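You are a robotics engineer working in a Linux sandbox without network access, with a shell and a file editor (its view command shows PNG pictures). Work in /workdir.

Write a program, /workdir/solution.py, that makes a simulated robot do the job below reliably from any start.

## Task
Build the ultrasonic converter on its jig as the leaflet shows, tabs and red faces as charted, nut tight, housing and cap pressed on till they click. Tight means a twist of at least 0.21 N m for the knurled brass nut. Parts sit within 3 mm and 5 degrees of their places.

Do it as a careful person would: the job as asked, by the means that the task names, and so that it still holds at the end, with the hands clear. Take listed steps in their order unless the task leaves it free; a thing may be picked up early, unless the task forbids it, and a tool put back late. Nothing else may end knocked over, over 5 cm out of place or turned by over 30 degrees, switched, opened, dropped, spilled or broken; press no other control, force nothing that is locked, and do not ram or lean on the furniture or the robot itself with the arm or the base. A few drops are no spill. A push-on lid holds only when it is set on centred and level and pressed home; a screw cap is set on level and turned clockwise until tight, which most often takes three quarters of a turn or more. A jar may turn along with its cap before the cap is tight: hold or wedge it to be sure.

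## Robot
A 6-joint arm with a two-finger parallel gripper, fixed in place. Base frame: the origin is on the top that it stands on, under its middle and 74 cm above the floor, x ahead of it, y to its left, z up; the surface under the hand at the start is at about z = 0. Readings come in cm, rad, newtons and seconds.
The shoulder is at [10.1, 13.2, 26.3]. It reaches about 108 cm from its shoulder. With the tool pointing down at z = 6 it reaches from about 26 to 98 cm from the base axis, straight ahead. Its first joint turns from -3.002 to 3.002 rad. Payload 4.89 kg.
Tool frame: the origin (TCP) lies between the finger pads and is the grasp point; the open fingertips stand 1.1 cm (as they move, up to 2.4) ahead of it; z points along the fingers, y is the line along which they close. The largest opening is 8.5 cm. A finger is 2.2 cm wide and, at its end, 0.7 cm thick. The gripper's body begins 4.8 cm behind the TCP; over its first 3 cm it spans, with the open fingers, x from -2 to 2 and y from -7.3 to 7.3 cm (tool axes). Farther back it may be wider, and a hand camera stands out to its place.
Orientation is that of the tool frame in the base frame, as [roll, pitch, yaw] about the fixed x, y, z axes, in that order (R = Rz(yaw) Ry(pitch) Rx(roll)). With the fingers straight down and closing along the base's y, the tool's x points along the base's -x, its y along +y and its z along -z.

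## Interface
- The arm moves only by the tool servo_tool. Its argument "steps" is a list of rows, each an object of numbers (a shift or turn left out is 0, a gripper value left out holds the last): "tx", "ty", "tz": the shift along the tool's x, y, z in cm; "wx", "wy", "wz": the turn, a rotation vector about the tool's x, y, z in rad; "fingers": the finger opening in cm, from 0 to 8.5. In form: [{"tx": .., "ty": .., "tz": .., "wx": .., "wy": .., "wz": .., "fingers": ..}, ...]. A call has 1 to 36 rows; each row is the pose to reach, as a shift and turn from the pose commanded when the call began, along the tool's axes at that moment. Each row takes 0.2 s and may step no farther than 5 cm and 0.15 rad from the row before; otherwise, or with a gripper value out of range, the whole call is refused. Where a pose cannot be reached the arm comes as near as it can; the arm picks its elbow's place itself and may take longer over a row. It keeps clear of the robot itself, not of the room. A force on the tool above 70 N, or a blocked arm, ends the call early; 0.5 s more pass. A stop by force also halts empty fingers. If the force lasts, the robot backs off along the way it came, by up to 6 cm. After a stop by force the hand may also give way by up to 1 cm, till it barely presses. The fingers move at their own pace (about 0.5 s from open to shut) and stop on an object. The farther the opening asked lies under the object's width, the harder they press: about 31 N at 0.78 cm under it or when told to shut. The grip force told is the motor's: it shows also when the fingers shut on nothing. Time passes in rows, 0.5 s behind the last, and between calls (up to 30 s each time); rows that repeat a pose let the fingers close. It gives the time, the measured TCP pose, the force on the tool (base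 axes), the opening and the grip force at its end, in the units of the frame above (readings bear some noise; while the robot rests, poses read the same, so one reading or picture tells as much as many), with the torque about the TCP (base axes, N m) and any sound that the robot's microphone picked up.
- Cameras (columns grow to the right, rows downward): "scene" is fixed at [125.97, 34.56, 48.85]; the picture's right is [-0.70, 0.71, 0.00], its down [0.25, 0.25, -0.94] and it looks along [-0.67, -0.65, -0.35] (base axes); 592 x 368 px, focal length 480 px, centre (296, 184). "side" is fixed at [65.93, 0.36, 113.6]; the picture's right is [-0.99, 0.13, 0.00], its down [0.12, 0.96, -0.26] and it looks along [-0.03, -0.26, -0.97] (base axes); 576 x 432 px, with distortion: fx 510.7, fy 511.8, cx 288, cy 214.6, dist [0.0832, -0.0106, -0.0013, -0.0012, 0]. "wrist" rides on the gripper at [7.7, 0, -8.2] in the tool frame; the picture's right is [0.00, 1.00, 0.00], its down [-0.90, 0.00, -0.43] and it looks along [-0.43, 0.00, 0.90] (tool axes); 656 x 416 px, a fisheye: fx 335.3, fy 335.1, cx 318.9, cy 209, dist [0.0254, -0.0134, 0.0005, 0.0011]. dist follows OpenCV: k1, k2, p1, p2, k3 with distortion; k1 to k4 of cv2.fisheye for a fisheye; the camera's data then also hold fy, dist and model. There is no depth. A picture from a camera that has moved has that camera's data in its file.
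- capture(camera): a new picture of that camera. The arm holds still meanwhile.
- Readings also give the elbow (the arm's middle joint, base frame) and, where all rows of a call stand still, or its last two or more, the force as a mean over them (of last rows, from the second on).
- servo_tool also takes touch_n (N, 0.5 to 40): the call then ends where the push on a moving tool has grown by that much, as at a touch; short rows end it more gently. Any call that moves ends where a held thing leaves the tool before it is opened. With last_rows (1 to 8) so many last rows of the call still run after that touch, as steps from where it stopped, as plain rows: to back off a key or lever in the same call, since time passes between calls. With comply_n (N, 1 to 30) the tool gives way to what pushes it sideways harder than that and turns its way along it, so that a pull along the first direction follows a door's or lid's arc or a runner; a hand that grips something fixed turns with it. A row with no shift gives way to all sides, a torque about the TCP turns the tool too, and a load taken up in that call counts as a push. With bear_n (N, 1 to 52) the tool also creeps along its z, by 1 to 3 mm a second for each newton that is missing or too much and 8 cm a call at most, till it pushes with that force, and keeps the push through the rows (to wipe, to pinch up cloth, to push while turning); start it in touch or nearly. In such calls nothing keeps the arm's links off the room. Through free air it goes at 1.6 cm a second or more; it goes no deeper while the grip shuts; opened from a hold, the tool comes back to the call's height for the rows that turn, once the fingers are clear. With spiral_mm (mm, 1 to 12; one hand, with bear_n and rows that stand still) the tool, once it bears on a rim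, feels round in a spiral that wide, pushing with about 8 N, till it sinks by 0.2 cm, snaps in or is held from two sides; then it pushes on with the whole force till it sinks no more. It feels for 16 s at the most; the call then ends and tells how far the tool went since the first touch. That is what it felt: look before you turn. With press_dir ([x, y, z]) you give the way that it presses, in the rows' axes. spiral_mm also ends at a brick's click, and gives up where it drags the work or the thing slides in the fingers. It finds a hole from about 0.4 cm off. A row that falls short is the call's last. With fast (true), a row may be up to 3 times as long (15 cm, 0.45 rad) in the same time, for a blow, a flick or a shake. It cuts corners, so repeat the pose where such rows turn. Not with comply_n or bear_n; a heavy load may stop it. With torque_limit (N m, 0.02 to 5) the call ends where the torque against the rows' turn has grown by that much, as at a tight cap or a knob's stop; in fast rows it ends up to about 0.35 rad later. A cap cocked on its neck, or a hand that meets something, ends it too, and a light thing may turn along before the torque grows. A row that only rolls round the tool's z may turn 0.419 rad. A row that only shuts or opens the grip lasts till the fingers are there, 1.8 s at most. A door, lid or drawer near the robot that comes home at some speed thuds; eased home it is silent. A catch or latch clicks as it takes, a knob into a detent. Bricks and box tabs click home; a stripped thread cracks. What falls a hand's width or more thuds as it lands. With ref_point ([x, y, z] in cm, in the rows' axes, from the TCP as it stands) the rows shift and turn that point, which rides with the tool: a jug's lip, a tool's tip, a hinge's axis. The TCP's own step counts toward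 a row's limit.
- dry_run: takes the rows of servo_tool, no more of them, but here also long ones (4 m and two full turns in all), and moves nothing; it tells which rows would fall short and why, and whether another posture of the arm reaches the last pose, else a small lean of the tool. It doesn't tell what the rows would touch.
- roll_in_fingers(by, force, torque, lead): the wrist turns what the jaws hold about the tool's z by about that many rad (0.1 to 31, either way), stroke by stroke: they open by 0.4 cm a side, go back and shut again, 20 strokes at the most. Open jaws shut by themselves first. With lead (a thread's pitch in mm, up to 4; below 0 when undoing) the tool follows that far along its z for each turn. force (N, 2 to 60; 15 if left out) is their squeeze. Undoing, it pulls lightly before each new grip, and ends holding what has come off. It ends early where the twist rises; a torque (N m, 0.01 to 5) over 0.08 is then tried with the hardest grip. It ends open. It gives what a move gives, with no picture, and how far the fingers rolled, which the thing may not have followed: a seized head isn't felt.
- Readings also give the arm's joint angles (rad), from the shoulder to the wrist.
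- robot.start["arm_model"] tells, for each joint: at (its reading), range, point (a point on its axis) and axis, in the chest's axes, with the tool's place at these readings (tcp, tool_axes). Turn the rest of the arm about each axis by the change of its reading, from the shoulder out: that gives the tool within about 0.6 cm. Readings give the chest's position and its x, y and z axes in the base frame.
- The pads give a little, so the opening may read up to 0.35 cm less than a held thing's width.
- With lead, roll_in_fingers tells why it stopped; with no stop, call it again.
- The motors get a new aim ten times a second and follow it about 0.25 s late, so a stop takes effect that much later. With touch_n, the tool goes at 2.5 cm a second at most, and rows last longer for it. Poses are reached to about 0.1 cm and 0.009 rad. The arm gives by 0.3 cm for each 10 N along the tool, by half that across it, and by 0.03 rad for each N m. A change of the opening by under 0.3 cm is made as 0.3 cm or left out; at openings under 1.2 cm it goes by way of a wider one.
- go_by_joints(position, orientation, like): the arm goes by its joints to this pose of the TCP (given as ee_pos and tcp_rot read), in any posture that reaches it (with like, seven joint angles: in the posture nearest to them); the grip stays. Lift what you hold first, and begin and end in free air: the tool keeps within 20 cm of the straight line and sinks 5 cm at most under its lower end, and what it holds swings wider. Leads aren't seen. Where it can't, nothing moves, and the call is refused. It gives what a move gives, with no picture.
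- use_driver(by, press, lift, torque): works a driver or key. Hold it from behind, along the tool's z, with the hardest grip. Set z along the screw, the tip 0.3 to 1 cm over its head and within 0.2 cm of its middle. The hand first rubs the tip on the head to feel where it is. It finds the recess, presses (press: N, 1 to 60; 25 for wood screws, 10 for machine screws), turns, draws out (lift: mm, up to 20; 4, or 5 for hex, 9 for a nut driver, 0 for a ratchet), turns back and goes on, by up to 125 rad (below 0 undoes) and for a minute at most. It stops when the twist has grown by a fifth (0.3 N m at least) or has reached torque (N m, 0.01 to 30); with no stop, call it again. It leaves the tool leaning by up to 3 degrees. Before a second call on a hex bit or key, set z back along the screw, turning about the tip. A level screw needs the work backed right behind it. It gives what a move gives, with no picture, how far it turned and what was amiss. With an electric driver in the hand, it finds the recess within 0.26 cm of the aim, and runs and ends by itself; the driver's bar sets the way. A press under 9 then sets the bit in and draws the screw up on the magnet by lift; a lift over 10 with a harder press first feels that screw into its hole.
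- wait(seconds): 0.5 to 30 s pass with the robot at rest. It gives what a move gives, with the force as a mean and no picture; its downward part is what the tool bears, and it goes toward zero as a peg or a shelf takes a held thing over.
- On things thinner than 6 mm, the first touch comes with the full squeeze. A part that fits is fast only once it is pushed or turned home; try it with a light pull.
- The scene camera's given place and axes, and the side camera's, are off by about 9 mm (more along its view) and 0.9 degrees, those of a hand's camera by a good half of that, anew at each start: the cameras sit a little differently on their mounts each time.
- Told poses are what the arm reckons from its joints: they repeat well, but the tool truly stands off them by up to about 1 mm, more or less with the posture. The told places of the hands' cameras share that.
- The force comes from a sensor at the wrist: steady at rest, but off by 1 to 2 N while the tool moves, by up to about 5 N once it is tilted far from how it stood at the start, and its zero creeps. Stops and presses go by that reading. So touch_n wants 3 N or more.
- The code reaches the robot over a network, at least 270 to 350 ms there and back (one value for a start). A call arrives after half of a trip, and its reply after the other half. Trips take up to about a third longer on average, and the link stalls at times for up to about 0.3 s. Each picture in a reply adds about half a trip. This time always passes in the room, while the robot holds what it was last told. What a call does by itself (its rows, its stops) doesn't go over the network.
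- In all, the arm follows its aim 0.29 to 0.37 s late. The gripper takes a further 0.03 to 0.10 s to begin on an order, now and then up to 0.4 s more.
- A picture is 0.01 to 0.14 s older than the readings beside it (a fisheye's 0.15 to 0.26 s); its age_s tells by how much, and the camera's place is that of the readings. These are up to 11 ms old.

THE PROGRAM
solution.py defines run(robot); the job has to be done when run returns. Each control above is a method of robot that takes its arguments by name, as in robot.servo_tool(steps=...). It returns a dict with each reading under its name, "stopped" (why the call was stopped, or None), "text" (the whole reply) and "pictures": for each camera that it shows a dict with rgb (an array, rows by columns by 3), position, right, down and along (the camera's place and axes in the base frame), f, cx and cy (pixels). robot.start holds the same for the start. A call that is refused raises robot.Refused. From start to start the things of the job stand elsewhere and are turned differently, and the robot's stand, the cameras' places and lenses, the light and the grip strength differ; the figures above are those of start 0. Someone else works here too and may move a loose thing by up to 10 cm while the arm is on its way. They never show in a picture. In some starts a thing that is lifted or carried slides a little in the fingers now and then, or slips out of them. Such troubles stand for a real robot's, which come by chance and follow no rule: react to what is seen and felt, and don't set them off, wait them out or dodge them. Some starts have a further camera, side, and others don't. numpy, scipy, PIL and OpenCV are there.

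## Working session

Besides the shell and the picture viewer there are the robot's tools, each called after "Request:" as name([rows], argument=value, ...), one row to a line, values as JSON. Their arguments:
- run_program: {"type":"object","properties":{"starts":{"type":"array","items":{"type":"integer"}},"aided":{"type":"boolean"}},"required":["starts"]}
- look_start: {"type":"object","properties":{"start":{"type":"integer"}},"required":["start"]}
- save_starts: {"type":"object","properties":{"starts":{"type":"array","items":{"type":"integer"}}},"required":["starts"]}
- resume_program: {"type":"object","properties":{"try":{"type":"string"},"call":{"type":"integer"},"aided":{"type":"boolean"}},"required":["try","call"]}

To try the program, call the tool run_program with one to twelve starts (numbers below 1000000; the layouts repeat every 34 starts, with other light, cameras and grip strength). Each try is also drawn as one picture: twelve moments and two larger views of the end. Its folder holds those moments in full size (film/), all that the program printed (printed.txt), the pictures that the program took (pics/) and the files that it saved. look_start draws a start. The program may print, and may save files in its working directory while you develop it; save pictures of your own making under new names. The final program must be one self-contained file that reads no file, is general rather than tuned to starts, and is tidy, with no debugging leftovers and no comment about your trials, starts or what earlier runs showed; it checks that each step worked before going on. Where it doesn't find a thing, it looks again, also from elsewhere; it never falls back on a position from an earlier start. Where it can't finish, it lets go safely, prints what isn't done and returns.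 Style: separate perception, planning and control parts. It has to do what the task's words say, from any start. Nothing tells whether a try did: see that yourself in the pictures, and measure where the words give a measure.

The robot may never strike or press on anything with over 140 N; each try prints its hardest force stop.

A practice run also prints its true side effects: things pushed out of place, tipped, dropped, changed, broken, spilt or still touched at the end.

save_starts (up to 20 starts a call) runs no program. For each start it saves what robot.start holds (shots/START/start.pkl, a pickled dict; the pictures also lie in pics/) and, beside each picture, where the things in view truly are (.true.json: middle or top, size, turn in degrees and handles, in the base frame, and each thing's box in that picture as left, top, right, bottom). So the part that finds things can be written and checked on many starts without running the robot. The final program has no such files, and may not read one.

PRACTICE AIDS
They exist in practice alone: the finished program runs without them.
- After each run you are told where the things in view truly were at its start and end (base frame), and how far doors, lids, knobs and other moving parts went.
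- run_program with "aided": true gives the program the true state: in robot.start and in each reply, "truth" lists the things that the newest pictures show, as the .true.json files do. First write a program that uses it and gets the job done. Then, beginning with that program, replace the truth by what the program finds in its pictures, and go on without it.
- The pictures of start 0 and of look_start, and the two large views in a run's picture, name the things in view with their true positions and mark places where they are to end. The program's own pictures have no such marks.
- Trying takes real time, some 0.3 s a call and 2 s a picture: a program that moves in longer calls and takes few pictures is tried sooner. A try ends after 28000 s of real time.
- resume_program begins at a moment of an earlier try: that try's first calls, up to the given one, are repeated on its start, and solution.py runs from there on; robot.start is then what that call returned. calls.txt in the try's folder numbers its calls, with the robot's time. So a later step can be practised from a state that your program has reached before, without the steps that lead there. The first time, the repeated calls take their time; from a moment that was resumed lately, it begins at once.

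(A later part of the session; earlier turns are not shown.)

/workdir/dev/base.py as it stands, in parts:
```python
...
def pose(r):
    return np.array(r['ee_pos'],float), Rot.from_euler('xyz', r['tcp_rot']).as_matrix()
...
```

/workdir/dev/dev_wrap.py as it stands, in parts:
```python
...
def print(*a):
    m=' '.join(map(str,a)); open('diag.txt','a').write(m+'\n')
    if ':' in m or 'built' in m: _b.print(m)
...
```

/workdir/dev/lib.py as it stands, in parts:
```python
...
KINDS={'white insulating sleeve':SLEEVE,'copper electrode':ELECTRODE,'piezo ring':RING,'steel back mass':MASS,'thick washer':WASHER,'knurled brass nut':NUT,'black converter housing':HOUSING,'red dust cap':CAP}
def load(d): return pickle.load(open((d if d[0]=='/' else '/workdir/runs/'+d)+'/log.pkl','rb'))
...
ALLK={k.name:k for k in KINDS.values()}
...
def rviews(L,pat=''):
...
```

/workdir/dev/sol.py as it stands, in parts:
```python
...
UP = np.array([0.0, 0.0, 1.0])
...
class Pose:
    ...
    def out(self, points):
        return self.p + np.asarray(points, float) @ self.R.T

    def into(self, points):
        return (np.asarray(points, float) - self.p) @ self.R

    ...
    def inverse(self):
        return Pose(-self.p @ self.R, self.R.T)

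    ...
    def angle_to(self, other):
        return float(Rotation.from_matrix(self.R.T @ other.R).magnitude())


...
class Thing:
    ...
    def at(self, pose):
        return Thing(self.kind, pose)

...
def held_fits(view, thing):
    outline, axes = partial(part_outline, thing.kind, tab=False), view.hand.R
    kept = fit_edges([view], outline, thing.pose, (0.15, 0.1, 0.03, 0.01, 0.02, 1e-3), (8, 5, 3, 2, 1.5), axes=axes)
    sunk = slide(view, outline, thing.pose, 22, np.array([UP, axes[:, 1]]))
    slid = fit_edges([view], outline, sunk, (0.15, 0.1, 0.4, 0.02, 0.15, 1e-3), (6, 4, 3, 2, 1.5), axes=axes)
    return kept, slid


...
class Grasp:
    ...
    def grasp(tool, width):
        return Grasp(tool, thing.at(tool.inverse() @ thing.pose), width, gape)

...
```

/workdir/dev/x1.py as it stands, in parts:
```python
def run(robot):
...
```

```bash
cd /workdir/dev; cat > f6.py <<'E'
from lib import *
from multiprocessing import Pool
def tru(v,K,p):
    T=[x for x in v.truth if KINDS.get(x['name']) is K]
    if not T: return None
    x=min(T,key=lambda x:np.linalg.norm(np.array(x['centre'])-p)); return x
def one(run):
    L=load(run); V=rviews(L,'_take/look$|check_load'); out=[]; ref=None
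    for v in V:
        if v.grasp is None: continue
        K=v.grasp.load.kind; h=v.grasp.load.at(v.hand@v.grasp.load.pose); x=tru(v,K,h.pose.p)
        if x is None: continue
        if v.tag.endswith('_take/look'):
            k,s=held_fits(v,h); ref=(v.hand.into(x['centre']),v.hand.inverse()@k.pose,v.hand.inverse()@s.pose,v.grasp.load,k.support); continue
        if ref is None: continue
        h=ref[3].at(v.hand@ref[3].pose); k,s=held_fits(v,h); k_=v.hand.inverse()@k.pose; s_=v.hand.inverse()@s.pose
        out.append((run[:3]+run[9:],v.index,K.name,v.hand.into(x['centre'])-ref[0],x['tilt'],v.hand.into(v.hand.p-UP),k_.p-ref[1].p,s_.p-ref[2].p,np.degrees(s_.angle_to(ref[2])),ref[4],k.support,s.support,ref[1].p-ref[3].pose.p,ref[2].p-ref[3].pose.p)); ref=None
    return out
if __name__=='__main__':
    R=[r for o in Pool(2).map(one,sys.argv[1:]) for r in o]; pickle.dump(R,open('f6.pkl','wb'))
    for r in R:
        if np.linalg.norm(r[3])>0.25 or np.linalg.norm(r[6])>0.1: print(r[0],r[1],r[2][:9],'true',r[3],r[4],'g',r[5].round(1),'kept',r[6],'slid',r[7],'%.0f | %.2f %.2f %.2f'%r[8:12])
    for K in ALLK:
        Q=[r for r in R if r[2]==K and not(np.linalg.norm(r[3])>0.25 or np.linalg.norm(r[6])>0.1)]
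        if Q: print(K,len(Q),'true',np.mean([r[3] for r in Q],0),'dkept',np.mean([r[6] for r in Q],0),np.std([r[6] for r in Q],0),'dslid',np.mean([r[7] for r in Q],0),np.std([r[7] for r in Q],0),'slid0',np.mean([r[13] for r in Q],0),np.std([r[13] for r in Q],0))
E
python f6.py $(ls ../runs | grep -E '^01[67]')
```

```text
0161 59 electrode true [ 0.02 -0.03 -0.02] 2 g [0. 0. 1.] kept [0.15 0.11 0.01] slid [0.04 0.11 0.17] 1 | 0.78 0.80 0.81
0161 102 electrode true [-0.04  0.07 -0.04] 0 g [-0.  0.  1.] kept [-0.08 -0.13  0.01] slid [-0.1  -0.13  0.03] 1 | 0.84 0.79 0.78
0161 147 electrode true [ 0.01 -0.04 -0.06] 2 g [0. 0. 1.] kept [0.15 0.09 0.02] slid [0.03 0.09 0.21] 2 | 0.81 0.72 0.73
0161 172 electrode true [ 0.44  0.   -0.85] 0 g [0. 0. 1.] kept [-0.08  0.06 -0.  ] slid [0.01 0.06 2.32] 4 | 0.43 0.58 0.22
0161 217 electrode true [-0.01  0.07 -0.1 ] 1 g [0. 0. 1.] kept [-0.21 -0.06  0.  ] slid [-0.17 -0.07 -0.05] 1 | 0.79 0.80 0.80
0161 372 housing true [0.04 0.04 0.03] 0 g [-0.9 -0.   0.5] kept [-0.11 -0.02  0.15] slid [-0.08 -0.01  0.15] 0 | 0.51 0.58 0.58
0161 387 housing true [0.04 0.08 0.02] 0 g [0. 0. 1.] kept [ 0.13  0.05 -0.04] slid [0.01 0.05 0.02] 0 | 0.61 0.60 0.60
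0161 435 housing true [-0.01  0.03  0.02] 1 g [ 0. -0.  1.] kept [-0.09  0.04  0.03] slid [-0.07  0.02  0.1 ] 0 | 0.47 0.49 0.60
0161 460 housing true [0.04 0.07 0.07] 0 g [-0. -0.  1.] kept [-0.1   0.07 -0.03] slid [-0.16  0.08  0.09] 1 | 0.42 0.48 0.54
0161 535 housing true [-0.07 -0.02  0.11] 1 g [-0. -0.  1.] kept [-0.13  0.03 -0.03] slid [-0.2   0.05  0.12] 2 | 0.43 0.47 0.56
0161 560 housing true [0.01 0.   0.03] 1 g [0. 0. 1.] kept [-0.11  0.01  0.04] slid [-0.24  0.    0.1 ] 1 | 0.40 0.41 0.53
01610 56 electrode true [ 0.07  0.01 -0.03] 1 g [ 0. -0.  1.] kept [0.05 0.13 0.01] slid [-0.02  0.12  0.09] 1 | 0.79 0.84 0.84
01610 99 electrode true [0.03 0.04 0.02] 4 g [ 0. -0.  1.] kept [-0.12 -0.1   0.  ] slid [-0.14 -0.1   0.02] 1 | 0.68 0.63 0.77
01610 321 housing true [-0.01 -0.04  0.03] 90 g [ 0. -0.  1.] kept [ 0.07 -0.1  -0.05] slid [ 0.12 -0.1  -0.18] 2 | 0.58 0.57 0.59
01610 335 housing true [-0.03 -0.   -0.03] 0 g [-0.9 -0.   0.5] kept [-0.09  0.07  0.12] slid [-0.01  0.07  0.07] 0 | 0.57 0.58 0.69
01610 350 housing true [ 0.01  0.05 -0.01] 0 g [-0. -0.  1.] kept [-0.13  0.    0.04] slid [ 0.    0.01 -0.03] 0 | 0.64 0.63 0.63
01611 254 back mass true [0.01 0.01 0.  ] 0 g [-0.  0.  1.] kept [ 0.09  0.04 -0.04] slid [ 0.08  0.06 -0.01] 2 | 0.48 0.71 0.72
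01612 128 piezo rin true [ 0.06 -0.11 -0.11] 1 g [0. 0. 1.] kept [-0.13 -0.09 -0.01] slid [-0.14 -0.09 -0.01] 1 | 0.89 0.57 0.57
01612 192 electrode true [-0.08  0.11 -0.11] 2 g [0. 0. 1.] kept [ 0.18 -0.06 -0.01] slid [ 0.17 -0.05 -0.01] 1 | 0.77 0.75 0.81
01612 236 electrode true [ 0.05 -0.05  0.02] 3 g [0. 0. 1.] kept [-0.15 -0.01 -0.  ] slid [-0.14 -0.01 -0.02] 1 | 0.64 0.73 0.81
01612 296 back mass true [ 0.07  0.07 -0.03] 0 g [-0.  0.  1.] kept [-0.1  -0.06 -0.  ] slid [-0.1  -0.06  0.  ] 2 | 0.60 0.70 0.71
01612 418 housing true [-0.01 -0.02  0.06] 1 g [0. 0. 1.] kept [-0.06 -0.09 -0.  ] slid [-0.23 -0.09  0.1 ] 1 | 0.50 0.49 0.60
01612 464 housing true [ 0.   -0.06  0.09] 1 g [-0.  0.  1.] kept [-0.03 -0.09  0.03] slid [-0.19 -0.07  0.07] 1 | 0.45 0.47 0.64
01612 487 housing true [ 0.06 -0.02  0.03] 1 g [ 0. -0.  1.] kept [-0.06 -0.1  -0.01] slid [-0.06 -0.11 -0.03] 0 | 0.49 0.49 0.60
01612 533 housing true [ 0.02 -0.03  0.01] 1 g [0. 0. 1.] kept [-0.06 -0.1   0.02] slid [-0.21 -0.09  0.1 ] 1 | 0.47 0.52 0.56
01612 556 housing true [ 0.02 -0.07  0.07] 1 g [0. 0. 1.] kept [-0.11 -0.09  0.01] slid [-0.23 -0.07  0.05] 1 | 0.33 0.47 0.62
0162 146 electrode true [0.02 0.06 0.28] 9 g [-0.  0.  1.] kept [ 0.24 -0.15 -0.01] slid [ 0.01 -0.14  0.31] 6 | 0.74 0.60 0.73
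0162 191 electrode true [-0.03  0.11 -0.06] 2 g [0. 0. 1.] kept [-0.1   0.14  0.  ] slid [-0.14  0.14  0.07] 1 | 0.66 0.77 0.77
0162 217 electrode true [ 0.4   0.38 -0.73] 0 g [0. 0. 1.] kept [ 0.01  0.06 -0.01] slid [ 0.11  0.05 -0.16] 2 | 0.57 0.80 0.81
0162 276 back mass true [-0.03 -0.04 -0.05] 1 g [-0.2 -0.   1. ] kept [-0.1  -0.07  0.  ] slid [-0.11 -0.07  0.01] 2 | 0.52 0.62 0.62
0163 37 sleeve true [0.03 0.01 0.05] 1 g [0. 0. 1.] kept [-0.04 -0.09 -0.  ] slid [-0.41 -0.07  0.69] 3 | 0.61 0.58 0.60
0163 57 electrode true [ 0.04 -0.   -0.18] 8 g [0. 0. 1.] kept [0.08 0.21 0.02] slid [0.08 0.22 0.05] 1 | 0.76 0.49 0.56
0163 174 electrode true [-0.05  0.   -0.75] 4 g [-0.  0.  1.] kept [-0.05  0.05  0.  ] slid [-0.17  0.05  0.19] 1 | 0.41 0.61 0.69
0163 199 electrode true [ 0.07 -0.01  0.12] 2 g [-0. -0.  1.] kept [ 0.15 -0.04  0.01] slid [-0.05  0.13  1.96] 7 | 0.20 0.54 0.56
0163 224 piezo rin true [-0.08 -0.03 -0.04] 0 g [-0.  0.  1.] kept [-0.02 -0.17 -0.02] slid [ 0.04 -0.18 -0.1 ] 3 | 0.92 0.64 0.64
0163 312 piezo rin true [ 0.08  0.02 -0.11] 1 g [ 0. -0.  1.] kept [ 0.03 -0.14  0.  ] slid [ 0.02 -0.15  0.01] 1 | 0.89 0.69 0.65
0164 39 sleeve true [ 0.03  0.04 -0.24] 1 g [0. 0. 1.] kept [-0.16  0.03  0.  ] slid [ 0.01 -0.04 -0.18] 7 | 0.45 0.40 0.39
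0164 249 electrode true [-0.12  0.07 -0.27] 7 g [0. 0. 1.] kept [-0.22  0.04 -0.01] slid [-0.09  0.02 -0.2 ] 2 | 0.78 0.48 0.57
0164 286 electrode true [ 0.53  0.02 -0.78] 0 g [-0. -0.  1.] kept [-0.03 -0.05 -0.  ] slid [-0.03 -0.1  -0.81] 1 | 0.27 0.58 0.61
0164 469 housing true [0.01 0.05 0.04] 0 g [-0.9  0.   0.3] kept [ 0.07 -0.14  0.  ] slid [ 0.01 -0.15  0.12] 2 | 0.54 0.54 0.58
0165 139 electrode true [ 0.01 -0.08 -0.06] 2 g [-0. -0.  1.] kept [-0.14 -0.13  0.01] slid [-0.15 -0.13  0.02] 0 | 0.84 0.84 0.85
0165 160 piezo rin true [-0.01  0.06 -0.07] 0 g [0. 0. 1.] kept [-0.02  0.1   0.01] slid [-0.03  0.1   0.03] 1 | 0.94 0.69 0.69
0165 248 piezo rin true [-0.03  0.08  0.01] 0 g [-0. -0.  1.] kept [-0.02  0.11  0.04] slid [-0.1   0.11  0.15] 1 | 0.91 0.71 0.72
0166 57 electrode true [-0.09 -0.06 -0.04] 1 g [0. 0. 1.] kept [-0.09 -0.22  0.01] slid [-0.15 -0.22  0.1 ] 0 | 0.72 0.81 0.80
0166 102 electrode true [ 0.08  0.06 -0.01] 1 g [ 0. -0.  1.] kept [0.06 0.23 0.02] slid [0.03 0.24 0.06] 2 | 0.79 0.76 0.76
0166 126 piezo rin true [-0.04  0.07 -0.12] 179 g [-0.2 -0.   1. ] kept [-0.07  0.12  0.01] slid [-0.07  0.12 -0.01] 1 | 0.81 0.71 0.69
0166 313 housing true [ 0.01 -0.08  0.01] 90 g [ 0. -0.  1.] kept [ 0.01 -0.1   0.05] slid [ 0.03 -0.07 -0.02] 0 | 0.57 0.56 0.57
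0166 329 housing true [-0.03  0.05 -0.02] 0 g [-0.9 -0.   0.5] kept [-0.19 -0.13  0.01] slid [-0.1  -0.15 -0.07] 1 | 0.52 0.61 0.58
0166 392 housing true [0.05 0.01 0.  ] 0 g [-0. -0.  1.] kept [-0.13 -0.07 -0.04] slid [-0.02  0.   -0.  ] 0 | 0.33 0.48 0.61
0166 438 housing true [0.05 0.04 0.05] 1 g [0. 0. 1.] kept [-0.1   0.05  0.03] slid [-0.18  0.06  0.12] 1 | 0.37 0.53 0.64
0166 463 housing true [-0.    0.08 -0.01] 1 g [-0. -0.  1.] kept [-0.11  0.07  0.  ] slid [-0.17  0.09  0.07] 1 | 0.38 0.44 0.58
0166 513 housing true [-0.02  0.03  0.09] 1 g [ 0. -0.  1.] kept [-0.07  0.03  0.07] slid [-0.1   0.04  0.13] 0 | 0.45 0.55 0.58
0166 563 housing true [-0.   -0.    0.02] 1 g [-0. -0.  1.] kept [-0.1   0.03 -0.01] slid [-0.23  0.05  0.1 ] 1 | 0.44 0.51 0.61
0167 176 electrode true [ 0.59  0.01 -0.8 ] 0 g [-0. -0.  1.] kept [-0.01  0.02  0.  ] slid [-0.04 -0.02 -1.16] 1 | 0.35 0.44 0.53
0167 197 piezo rin true [-0.    0.08  0.04] 2 g [-0.2  0.   1. ] kept [-0.01  0.11  0.02] slid [-0.02  0.11  0.03] 1 | 0.91 0.70 0.70
0167 359 cap true [-0.03  0.02  0.02] 1 g [-0.2  0.   1. ] kept [-0.16 -0.02 -0.02] slid [-0.08 -0.03 -0.14] 1 | 0.66 0.71 0.76
0168 63 electrode true [0.01 0.05 0.  ] 1 g [-0. -0.  1.] kept [ 0.15 -0.05  0.01] slid [ 0.12 -0.04  0.07] 0 | 0.75 0.80 0.81
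0168 105 electrode true [-0.06 -0.08 -0.04] 1 g [ 0. -0.  1.] kept [-0.07 -0.09  0.01] slid [-0.11 -0.09  0.07] 0 | 0.80 0.83 0.83
0168 191 electrode true [ 0.01 -0.04 -0.02] 2 g [0. 0. 1.] kept [-0.19  0.03  0.01] slid [-0.17  0.03 -0.03] 3 | 0.78 0.77 0.77
0168 215 electrode true [-0.56  0.05 -0.78] 0 g [0. 0. 1.] kept [ 0.01 -0.01  0.02] slid [-0.03 -0.01  0.1 ] 1 | 0.65 0.80 0.80
0169 73 electrode true [-0.22  0.03  0.01] 3 g [-0.  0.  1.] kept [ 0.1  -0.17  0.01] slid [ 0.07 -0.16  0.03] 1 | 0.71 0.75 0.82
0169 130 electrode true [ 0.09 -0.06 -0.01] 2 g [0. 0. 1.] kept [0.01 0.17 0.  ] slid [0.01 0.17 0.01] 1 | 0.73 0.80 0.84
0169 155 electrode true [-0.54 -0.04 -0.74] 0 g [ 0. -0.  1.] kept [-0.01 -0.01  0.02] slid [-0.02 -0.01  0.06] 1 | 0.65 0.79 0.78
01713 124 piezo rin true [-0.01 -0.11  0.05] 179 g [ 0. -0.  1.] kept [ 0.11 -0.1   0.  ] slid [ 0.07 -0.08  0.09] 0 | 0.80 0.58 0.64
01713 300 housing true [-0.2   0.01  0.08] 90 g [ 0. -0.  1.] kept [ 0.11 -0.14 -0.05] slid [ 0.12 -0.14 -0.01] 0 | 0.46 0.48 0.53
01713 324 housing true [ 0.07 -0.02  0.  ] 0 g [-0.9 -0.   0.5] kept [-0.05  0.18  0.07] slid [-0.01  0.16  0.05] 0 | 0.55 0.56 0.57
01713 339 housing true [-0.    0.    0.05] 0 g [ 0. -0.  1.] kept [ 0.14  0.02 -0.06] slid [0.04 0.03 0.01] 0 | 0.53 0.61 0.55
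01714 100 electrode true [-0.06  0.19  0.17] 2 g [0. 0. 1.] kept [ 0.23 -0.08  0.01] slid [ 0.02 -0.07  0.24] 2 | 0.59 0.55 0.65
01714 116 electrode true [-0.08 -0.07 -0.  ] 0 g [ 0. -0.  1.] kept [ 0.1   0.06 -0.01] slid [0.08 0.07 0.02] 0 | 0.87 0.79 0.79
01714 164 electrode true [-0.1  -0.09  0.02] 1 g [0. 0. 1.] kept [0.06 0.11 0.  ] slid [-0.    0.17  0.06] 0 | 0.57 0.65 0.65
01714 330 housing true [-0.01 -0.01  0.05] 0 g [-0.9 -0.   0.5] kept [-0.11  0.19  0.07] slid [ 0.    0.23 -0.01] 2 | 0.56 0.62 0.64
01715 58 electrode true [ 0.04  0.06 -0.06] 0 g [ 0.2 -0.   1. ] kept [ 0.14 -0.06  0.05] slid [ 0.07 -0.06  0.19] 0 | 0.84 0.82 0.79
01715 104 electrode true [ 0.04  0.   -0.02] 1 g [-0.5  0.   0.9] kept [-0.18  0.01  0.01] slid [-0.2   0.01  0.02] 7 | 0.87 0.60 0.65
01715 146 electrode true [0.08 0.08 0.01] 0 g [ 0. -0.  1.] kept [ 0.17 -0.02  0.03] slid [ 0.14 -0.02  0.1 ] 1 | 0.89 0.81 0.83
01715 191 electrode true [0.04 0.04 0.08] 1 g [-0. -0.  1.] kept [-0.11  0.1   0.04] slid [-0.15  0.1   0.13] 1 | 0.87 0.78 0.81
01715 300 housing true [ 0.07 -0.06  0.03] 0 g [-0.9 -0.   0.5] kept [ 0.11 -0.14  0.01] slid [ 0.15 -0.16 -0.02] 2 | 0.57 0.53 0.64
01715 315 housing true [0.02 0.03 0.1 ] 1 g [ 0. -0.  1.] kept [ 0.11  0.   -0.03] slid [-0.01  0.02  0.04] 0 | 0.55 0.51 0.50
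01717 82 piezo rin true [ 0.06  0.   -0.03] 0 g [-0.5 -0.   0.9] kept [-0.12  0.   -0.01] slid [-0.13  0.01 -0.  ] 3 | 0.78 0.58 0.64
01717 120 electrode true [-0.08  0.27  0.02] 1 g [-0.  0.  1.] kept [-0.09 -0.1   0.04] slid [-0.13 -0.1   0.16] 1 | 0.87 0.74 0.71
01717 166 electrode true [-0.17  0.19 -0.08] 2 g [-0. -0.  1.] kept [-0.07 -0.13 -0.  ] slid [ 0.   -0.19 -0.09] 2 | 0.53 0.50 0.59
01717 291 nut true [0.15 0.06 0.03] 0 g [-0.8 -0.   0.6] kept [-0.14 -0.01 -0.01] slid [-0.28 -0.02  0.2 ] 1 | 0.49 0.64 0.62
01718 58 electrode true [ 0.06 -0.12 -0.03] 1 g [0.2 0.  1. ] kept [-0.1  -0.22  0.04] slid [-0.14 -0.21  0.15] 1 | 0.88 0.76 0.74
01718 79 piezo rin true [ 0.11  0.05 -0.01] 0 g [-0.  0.  1.] kept [ 0.01 -0.12  0.  ] slid [ 0.03 -0.13 -0.04] 3 | 0.82 0.45 0.47
01718 101 electrode true [-0.04  0.07 -0.03] 1 g [-0.3 -0.   0.9] kept [0.05 0.18 0.02] slid [0.02 0.18 0.11] 0 | 0.87 0.45 0.46
01718 256 washer true [ 0.31  0.06 -0.1 ] 4 g [0. 0. 1.] kept [ 0.19 -0.04 -0.  ] slid [ 0.1  -0.05  0.26] 11 | 0.79 0.50 0.54
01718 304 nut true [-0.04  0.03  0.07] 90 g [-0.5 -0.   0.9] kept [-0.01 -0.12  0.  ] slid [-0.06 -0.04  0.1 ] 1 | 0.77 0.85 0.83
01718 369 housing true [ 0.07 -0.   -0.06] 0 g [-0.9 -0.   0.5] kept [-0.21  0.01  0.03] slid [-0.16 -0.01 -0.02] 2 | 0.54 0.58 0.64
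01718 402 cap true [ 0.   -0.13  0.02] 0 g [-0.6 -0.   0.8] kept [ 0.11  0.03 -0.  ] slid [ 0.08 -0.02 -0.08] 1 | 0.59 0.85 0.80
01720 103 electrode true [-0.06  0.03  0.02] 0 g [-0. -0.  1.] kept [0.17 0.11 0.03] slid [0.15 0.11 0.09] 1 | 0.88 0.81 0.80
01720 148 electrode true [-0.15 -0.04 -0.04] 1 g [ 0. -0.  1.] kept [0.21 0.03 0.01] slid [0.07 0.02 0.33] 7 | 0.61 0.54 0.57
01720 190 electrode true [-0.09  0.05 -0.07] 1 g [0. 0. 1.] kept [0.12 0.01 0.02] slid [0.1  0.02 0.08] 1 | 0.89 0.87 0.86
01720 235 back mass true [-0.03 -0.02 -0.05] 1 g [ 0. -0.  1.] kept [ 0.08 -0.07  0.01] slid [ 0.06 -0.06  0.04] 2 | 0.62 0.67 0.66
01720 254 washer true [-0.07 -0.02 -0.01] 3 g [-0. -0.  1.] kept [ 0.12 -0.03 -0.01] slid [ 0.04 -0.04  0.1 ] 6 | 0.77 0.54 0.62
01720 287 nut true [ 0.04 -0.    0.06] 1 g [-0.5 -0.   0.9] kept [0.16 0.02 0.01] slid [0.07 0.02 0.16] 1 | 0.73 0.72 0.73
01720 326 housing true [ 0.16 -0.06  0.01] 1 g [-0.9  0.   0.5] kept [0.02 0.1  0.09] slid [0.1  0.08 0.06] 2 | 0.56 0.61 0.58
01720 341 housing true [ 0.01 -0.07 -0.02] 1 g [-0. -0.  1.] kept [ 0.08  0.01 -0.06] slid [ 0.01  0.02 -0.02] 0 | 0.56 0.61 0.61
01722 58 electrode true [-0.16 -0.12 -0.04] 1 g [ 0.2 -0.   1. ] kept [ 0.06 -0.09  0.05] slid [ 0.01 -0.09  0.14] 0 | 0.85 0.82 0.81
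01722 108 electrode true [-0.01  0.04 -0.03] 2 g [-0.2  0.   1. ] kept [-0.14  0.1   0.02] slid [-0.14  0.09  0.03] 0 | 0.90 0.75 0.77
01722 277 nut true [-0.11  0.03 -0.02] 0 g [-0.3 -0.   0.9] kept [ 0.05 -0.09 -0.01] slid [ 0.06 -0.09 -0.02] 0 | 0.65 0.77 0.78
01722 316 housing true [-0.02  0.12  0.05] 0 g [-0.9 -0.   0.5] kept [-0.01 -0.11  0.03] slid [-0.11 -0.01  0.19] 1 | 0.58 0.57 0.56
01723 143 electrode true [ 0.06  0.03 -0.04] 1 g [-0.  0.  1.] kept [-0.14 -0.09  0.03] slid [-0.18 -0.09  0.14] 1 | 0.89 0.84 0.83
01723 230 electrode true [ 0.66 -0.14 -0.78] 0 g [-0. -0.  1.] kept [-0.03 -0.03 -0.  ] slid [-0.01  0.03 -0.92] 1 | 0.42 0.48 0.47
01723 304 electrode true [-0.03  0.03 -0.03] 1 g [-0.  0.  1.] kept [-0.11 -0.07  0.01] slid [-0.15 -0.08  0.09] 4 | 0.87 0.77 0.79
01726 58 electrode true [ 0.05 -0.08 -0.04] 0 g [ 0. -0.  1.] kept [ 0.05 -0.14  0.  ] slid [ 0.05 -0.14 -0.01] 1 | 0.87 0.83 0.84
01726 103 electrode true [-0.12 -0.04 -0.04] 0 g [-0. -0.  1.] kept [-0.04  0.16  0.03] slid [-0.06  0.16  0.07] 1 | 0.87 0.78 0.79
01726 126 piezo rin true [0.07 0.03 0.08] 179 g [-0. -0.  1.] kept [ 0.1   0.02 -0.  ] slid [ 0.03 -0.01  0.12] 1 | 0.88 0.56 0.55
01726 149 electrode true [ 0.06  0.01 -0.04] 1 g [-0. -0.  1.] kept [-0.01 -0.17  0.01] slid [-0.02 -0.17  0.02] 1 | 0.92 0.86 0.88
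01730 58 electrode true [-0.    0.1   0.11] 2 g [-0. -0.  1.] kept [0.05 0.18 0.03] slid [-0.05  0.19  0.24] 2 | 0.90 0.70 0.86
01730 188 electrode true [-0.06  0.02  0.05] 0 g [-0. -0.  1.] kept [ 0.01 -0.18  0.02] slid [-0.02 -0.18  0.08] 1 | 0.89 0.85 0.87
01730 267 nut true [-0.03  0.04 -0.04] 0 g [-0.2 -0.   1. ] kept [-0.08  0.21  0.  ] slid [-0.05  0.21 -0.02] 4 | 0.72 0.69 0.71
01730 282 nut true [-0.1   0.    0.34] 2 g [0. 0. 1.] kept [0.16 0.05 0.03] slid [-0.09  0.03  0.39] 5 | 0.83 0.62 0.66
01730 424 housing true [0.13 0.08 0.1 ] 1 g [-0.8  0.   0.6] kept [ 0.04  0.18 -0.01] slid [0.08 0.17 0.1 ] 1 | 0.54 0.72 0.77
01733 113 electrode true [0.   0.01 0.  ] 0 g [-0. -0.  1.] kept [ 0.03 -0.1   0.  ] slid [ 0.03 -0.09  0.  ] 2 | 0.82 0.75 0.76
01733 183 electrode true [ 0.56 -0.09 -0.89] 1 g [ 0. -0.  1.] kept [-0.    0.02  0.  ] slid [-0.03 -0.27 -0.92] 2 | 0.29 0.55 0.54
01733 366 housing true [0.03 0.04 0.  ] 0 g [-0.9 -0.   0.5] kept [ 0.12 -0.03  0.02] slid [ 0.12 -0.05 -0.  ] 1 | 0.54 0.54 0.53
01733 412 cap true [-0.03  0.04 -0.06] 2 g [-0.5  0.   0.9] kept [ 0.13 -0.02  0.  ] slid [-0.14 -0.03  0.37] 0 | 0.60 0.76 0.82
sleeve 23 true [0.   0.01 0.04] dkept [-0.02  0.   -0.  ] [0.05 0.04 0.01] dslid [-0.03  0.02  0.03] [0.13 0.04 0.22] slid0 [-0.08 -0.01  0.12] [0.08 0.07 0.14]
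electrode 64 true [-0.01  0.   -0.02] dkept [-0.   -0.    0.01] [0.03 0.03 0.01] dslid [-0.03 -0.    0.09] [0.04 0.04 0.16] slid0 [ 0.02  0.01 -0.05] [0.05 0.04 0.1 ]
piezo ring 78 true [ 0.    0.01 -0.01] dkept [-0.01 -0.01  0.01] [0.04 0.04 0.01] dslid [-0.04 -0.    0.05] [0.05 0.04 0.06] slid0 [-0.02 -0.01  0.03] [0.04 0.07 0.06]
back mass 15 true [ 0.   -0.01 -0.01] dkept [-0.01 -0.    0.01] [0.04 0.04 0.01] dslid [-0.01 -0.    0.01] [0.07 0.04 0.07] slid0 [ 0.09  0.   -0.07] [0.04 0.07 0.05]
washer 17 true [-0.   -0.   -0.01] dkept [-0.02 -0.01 -0.  ] [0.03 0.03 0.  ] dslid [ 0.01 -0.01 -0.04] [0.07 0.03 0.11] slid0 [-0.03 -0.    0.  ] [0.06 0.07 0.08]
nut 24 true [ 0.   -0.   -0.01] dkept [-0.01 -0.   -0.  ] [0.04 0.04 0.01] dslid [ 0.01 -0.01 -0.03] [0.06 0.04 0.08] slid0 [ 0.04 -0.   -0.05] [0.04 0.07 0.06]
housing 28 true [0.01 0.01 0.04] dkept [-0.02  0.01 -0.  ] [0.04 0.03 0.03] dslid [-0.05  0.01  0.01] [0.08 0.04 0.08] slid0 [ 0.   -0.02 -0.09] [0.09 0.07 0.16]
cap 15 true [ 0.01  0.   -0.01] dkept [0.   0.01 0.  ] [0.04 0.03 0.01] dslid [-0.04  0.    0.07] [0.08 0.03 0.11] slid0 [ 0.06 -0.01 -0.12] [0.08 0.07 0.1 ]
```

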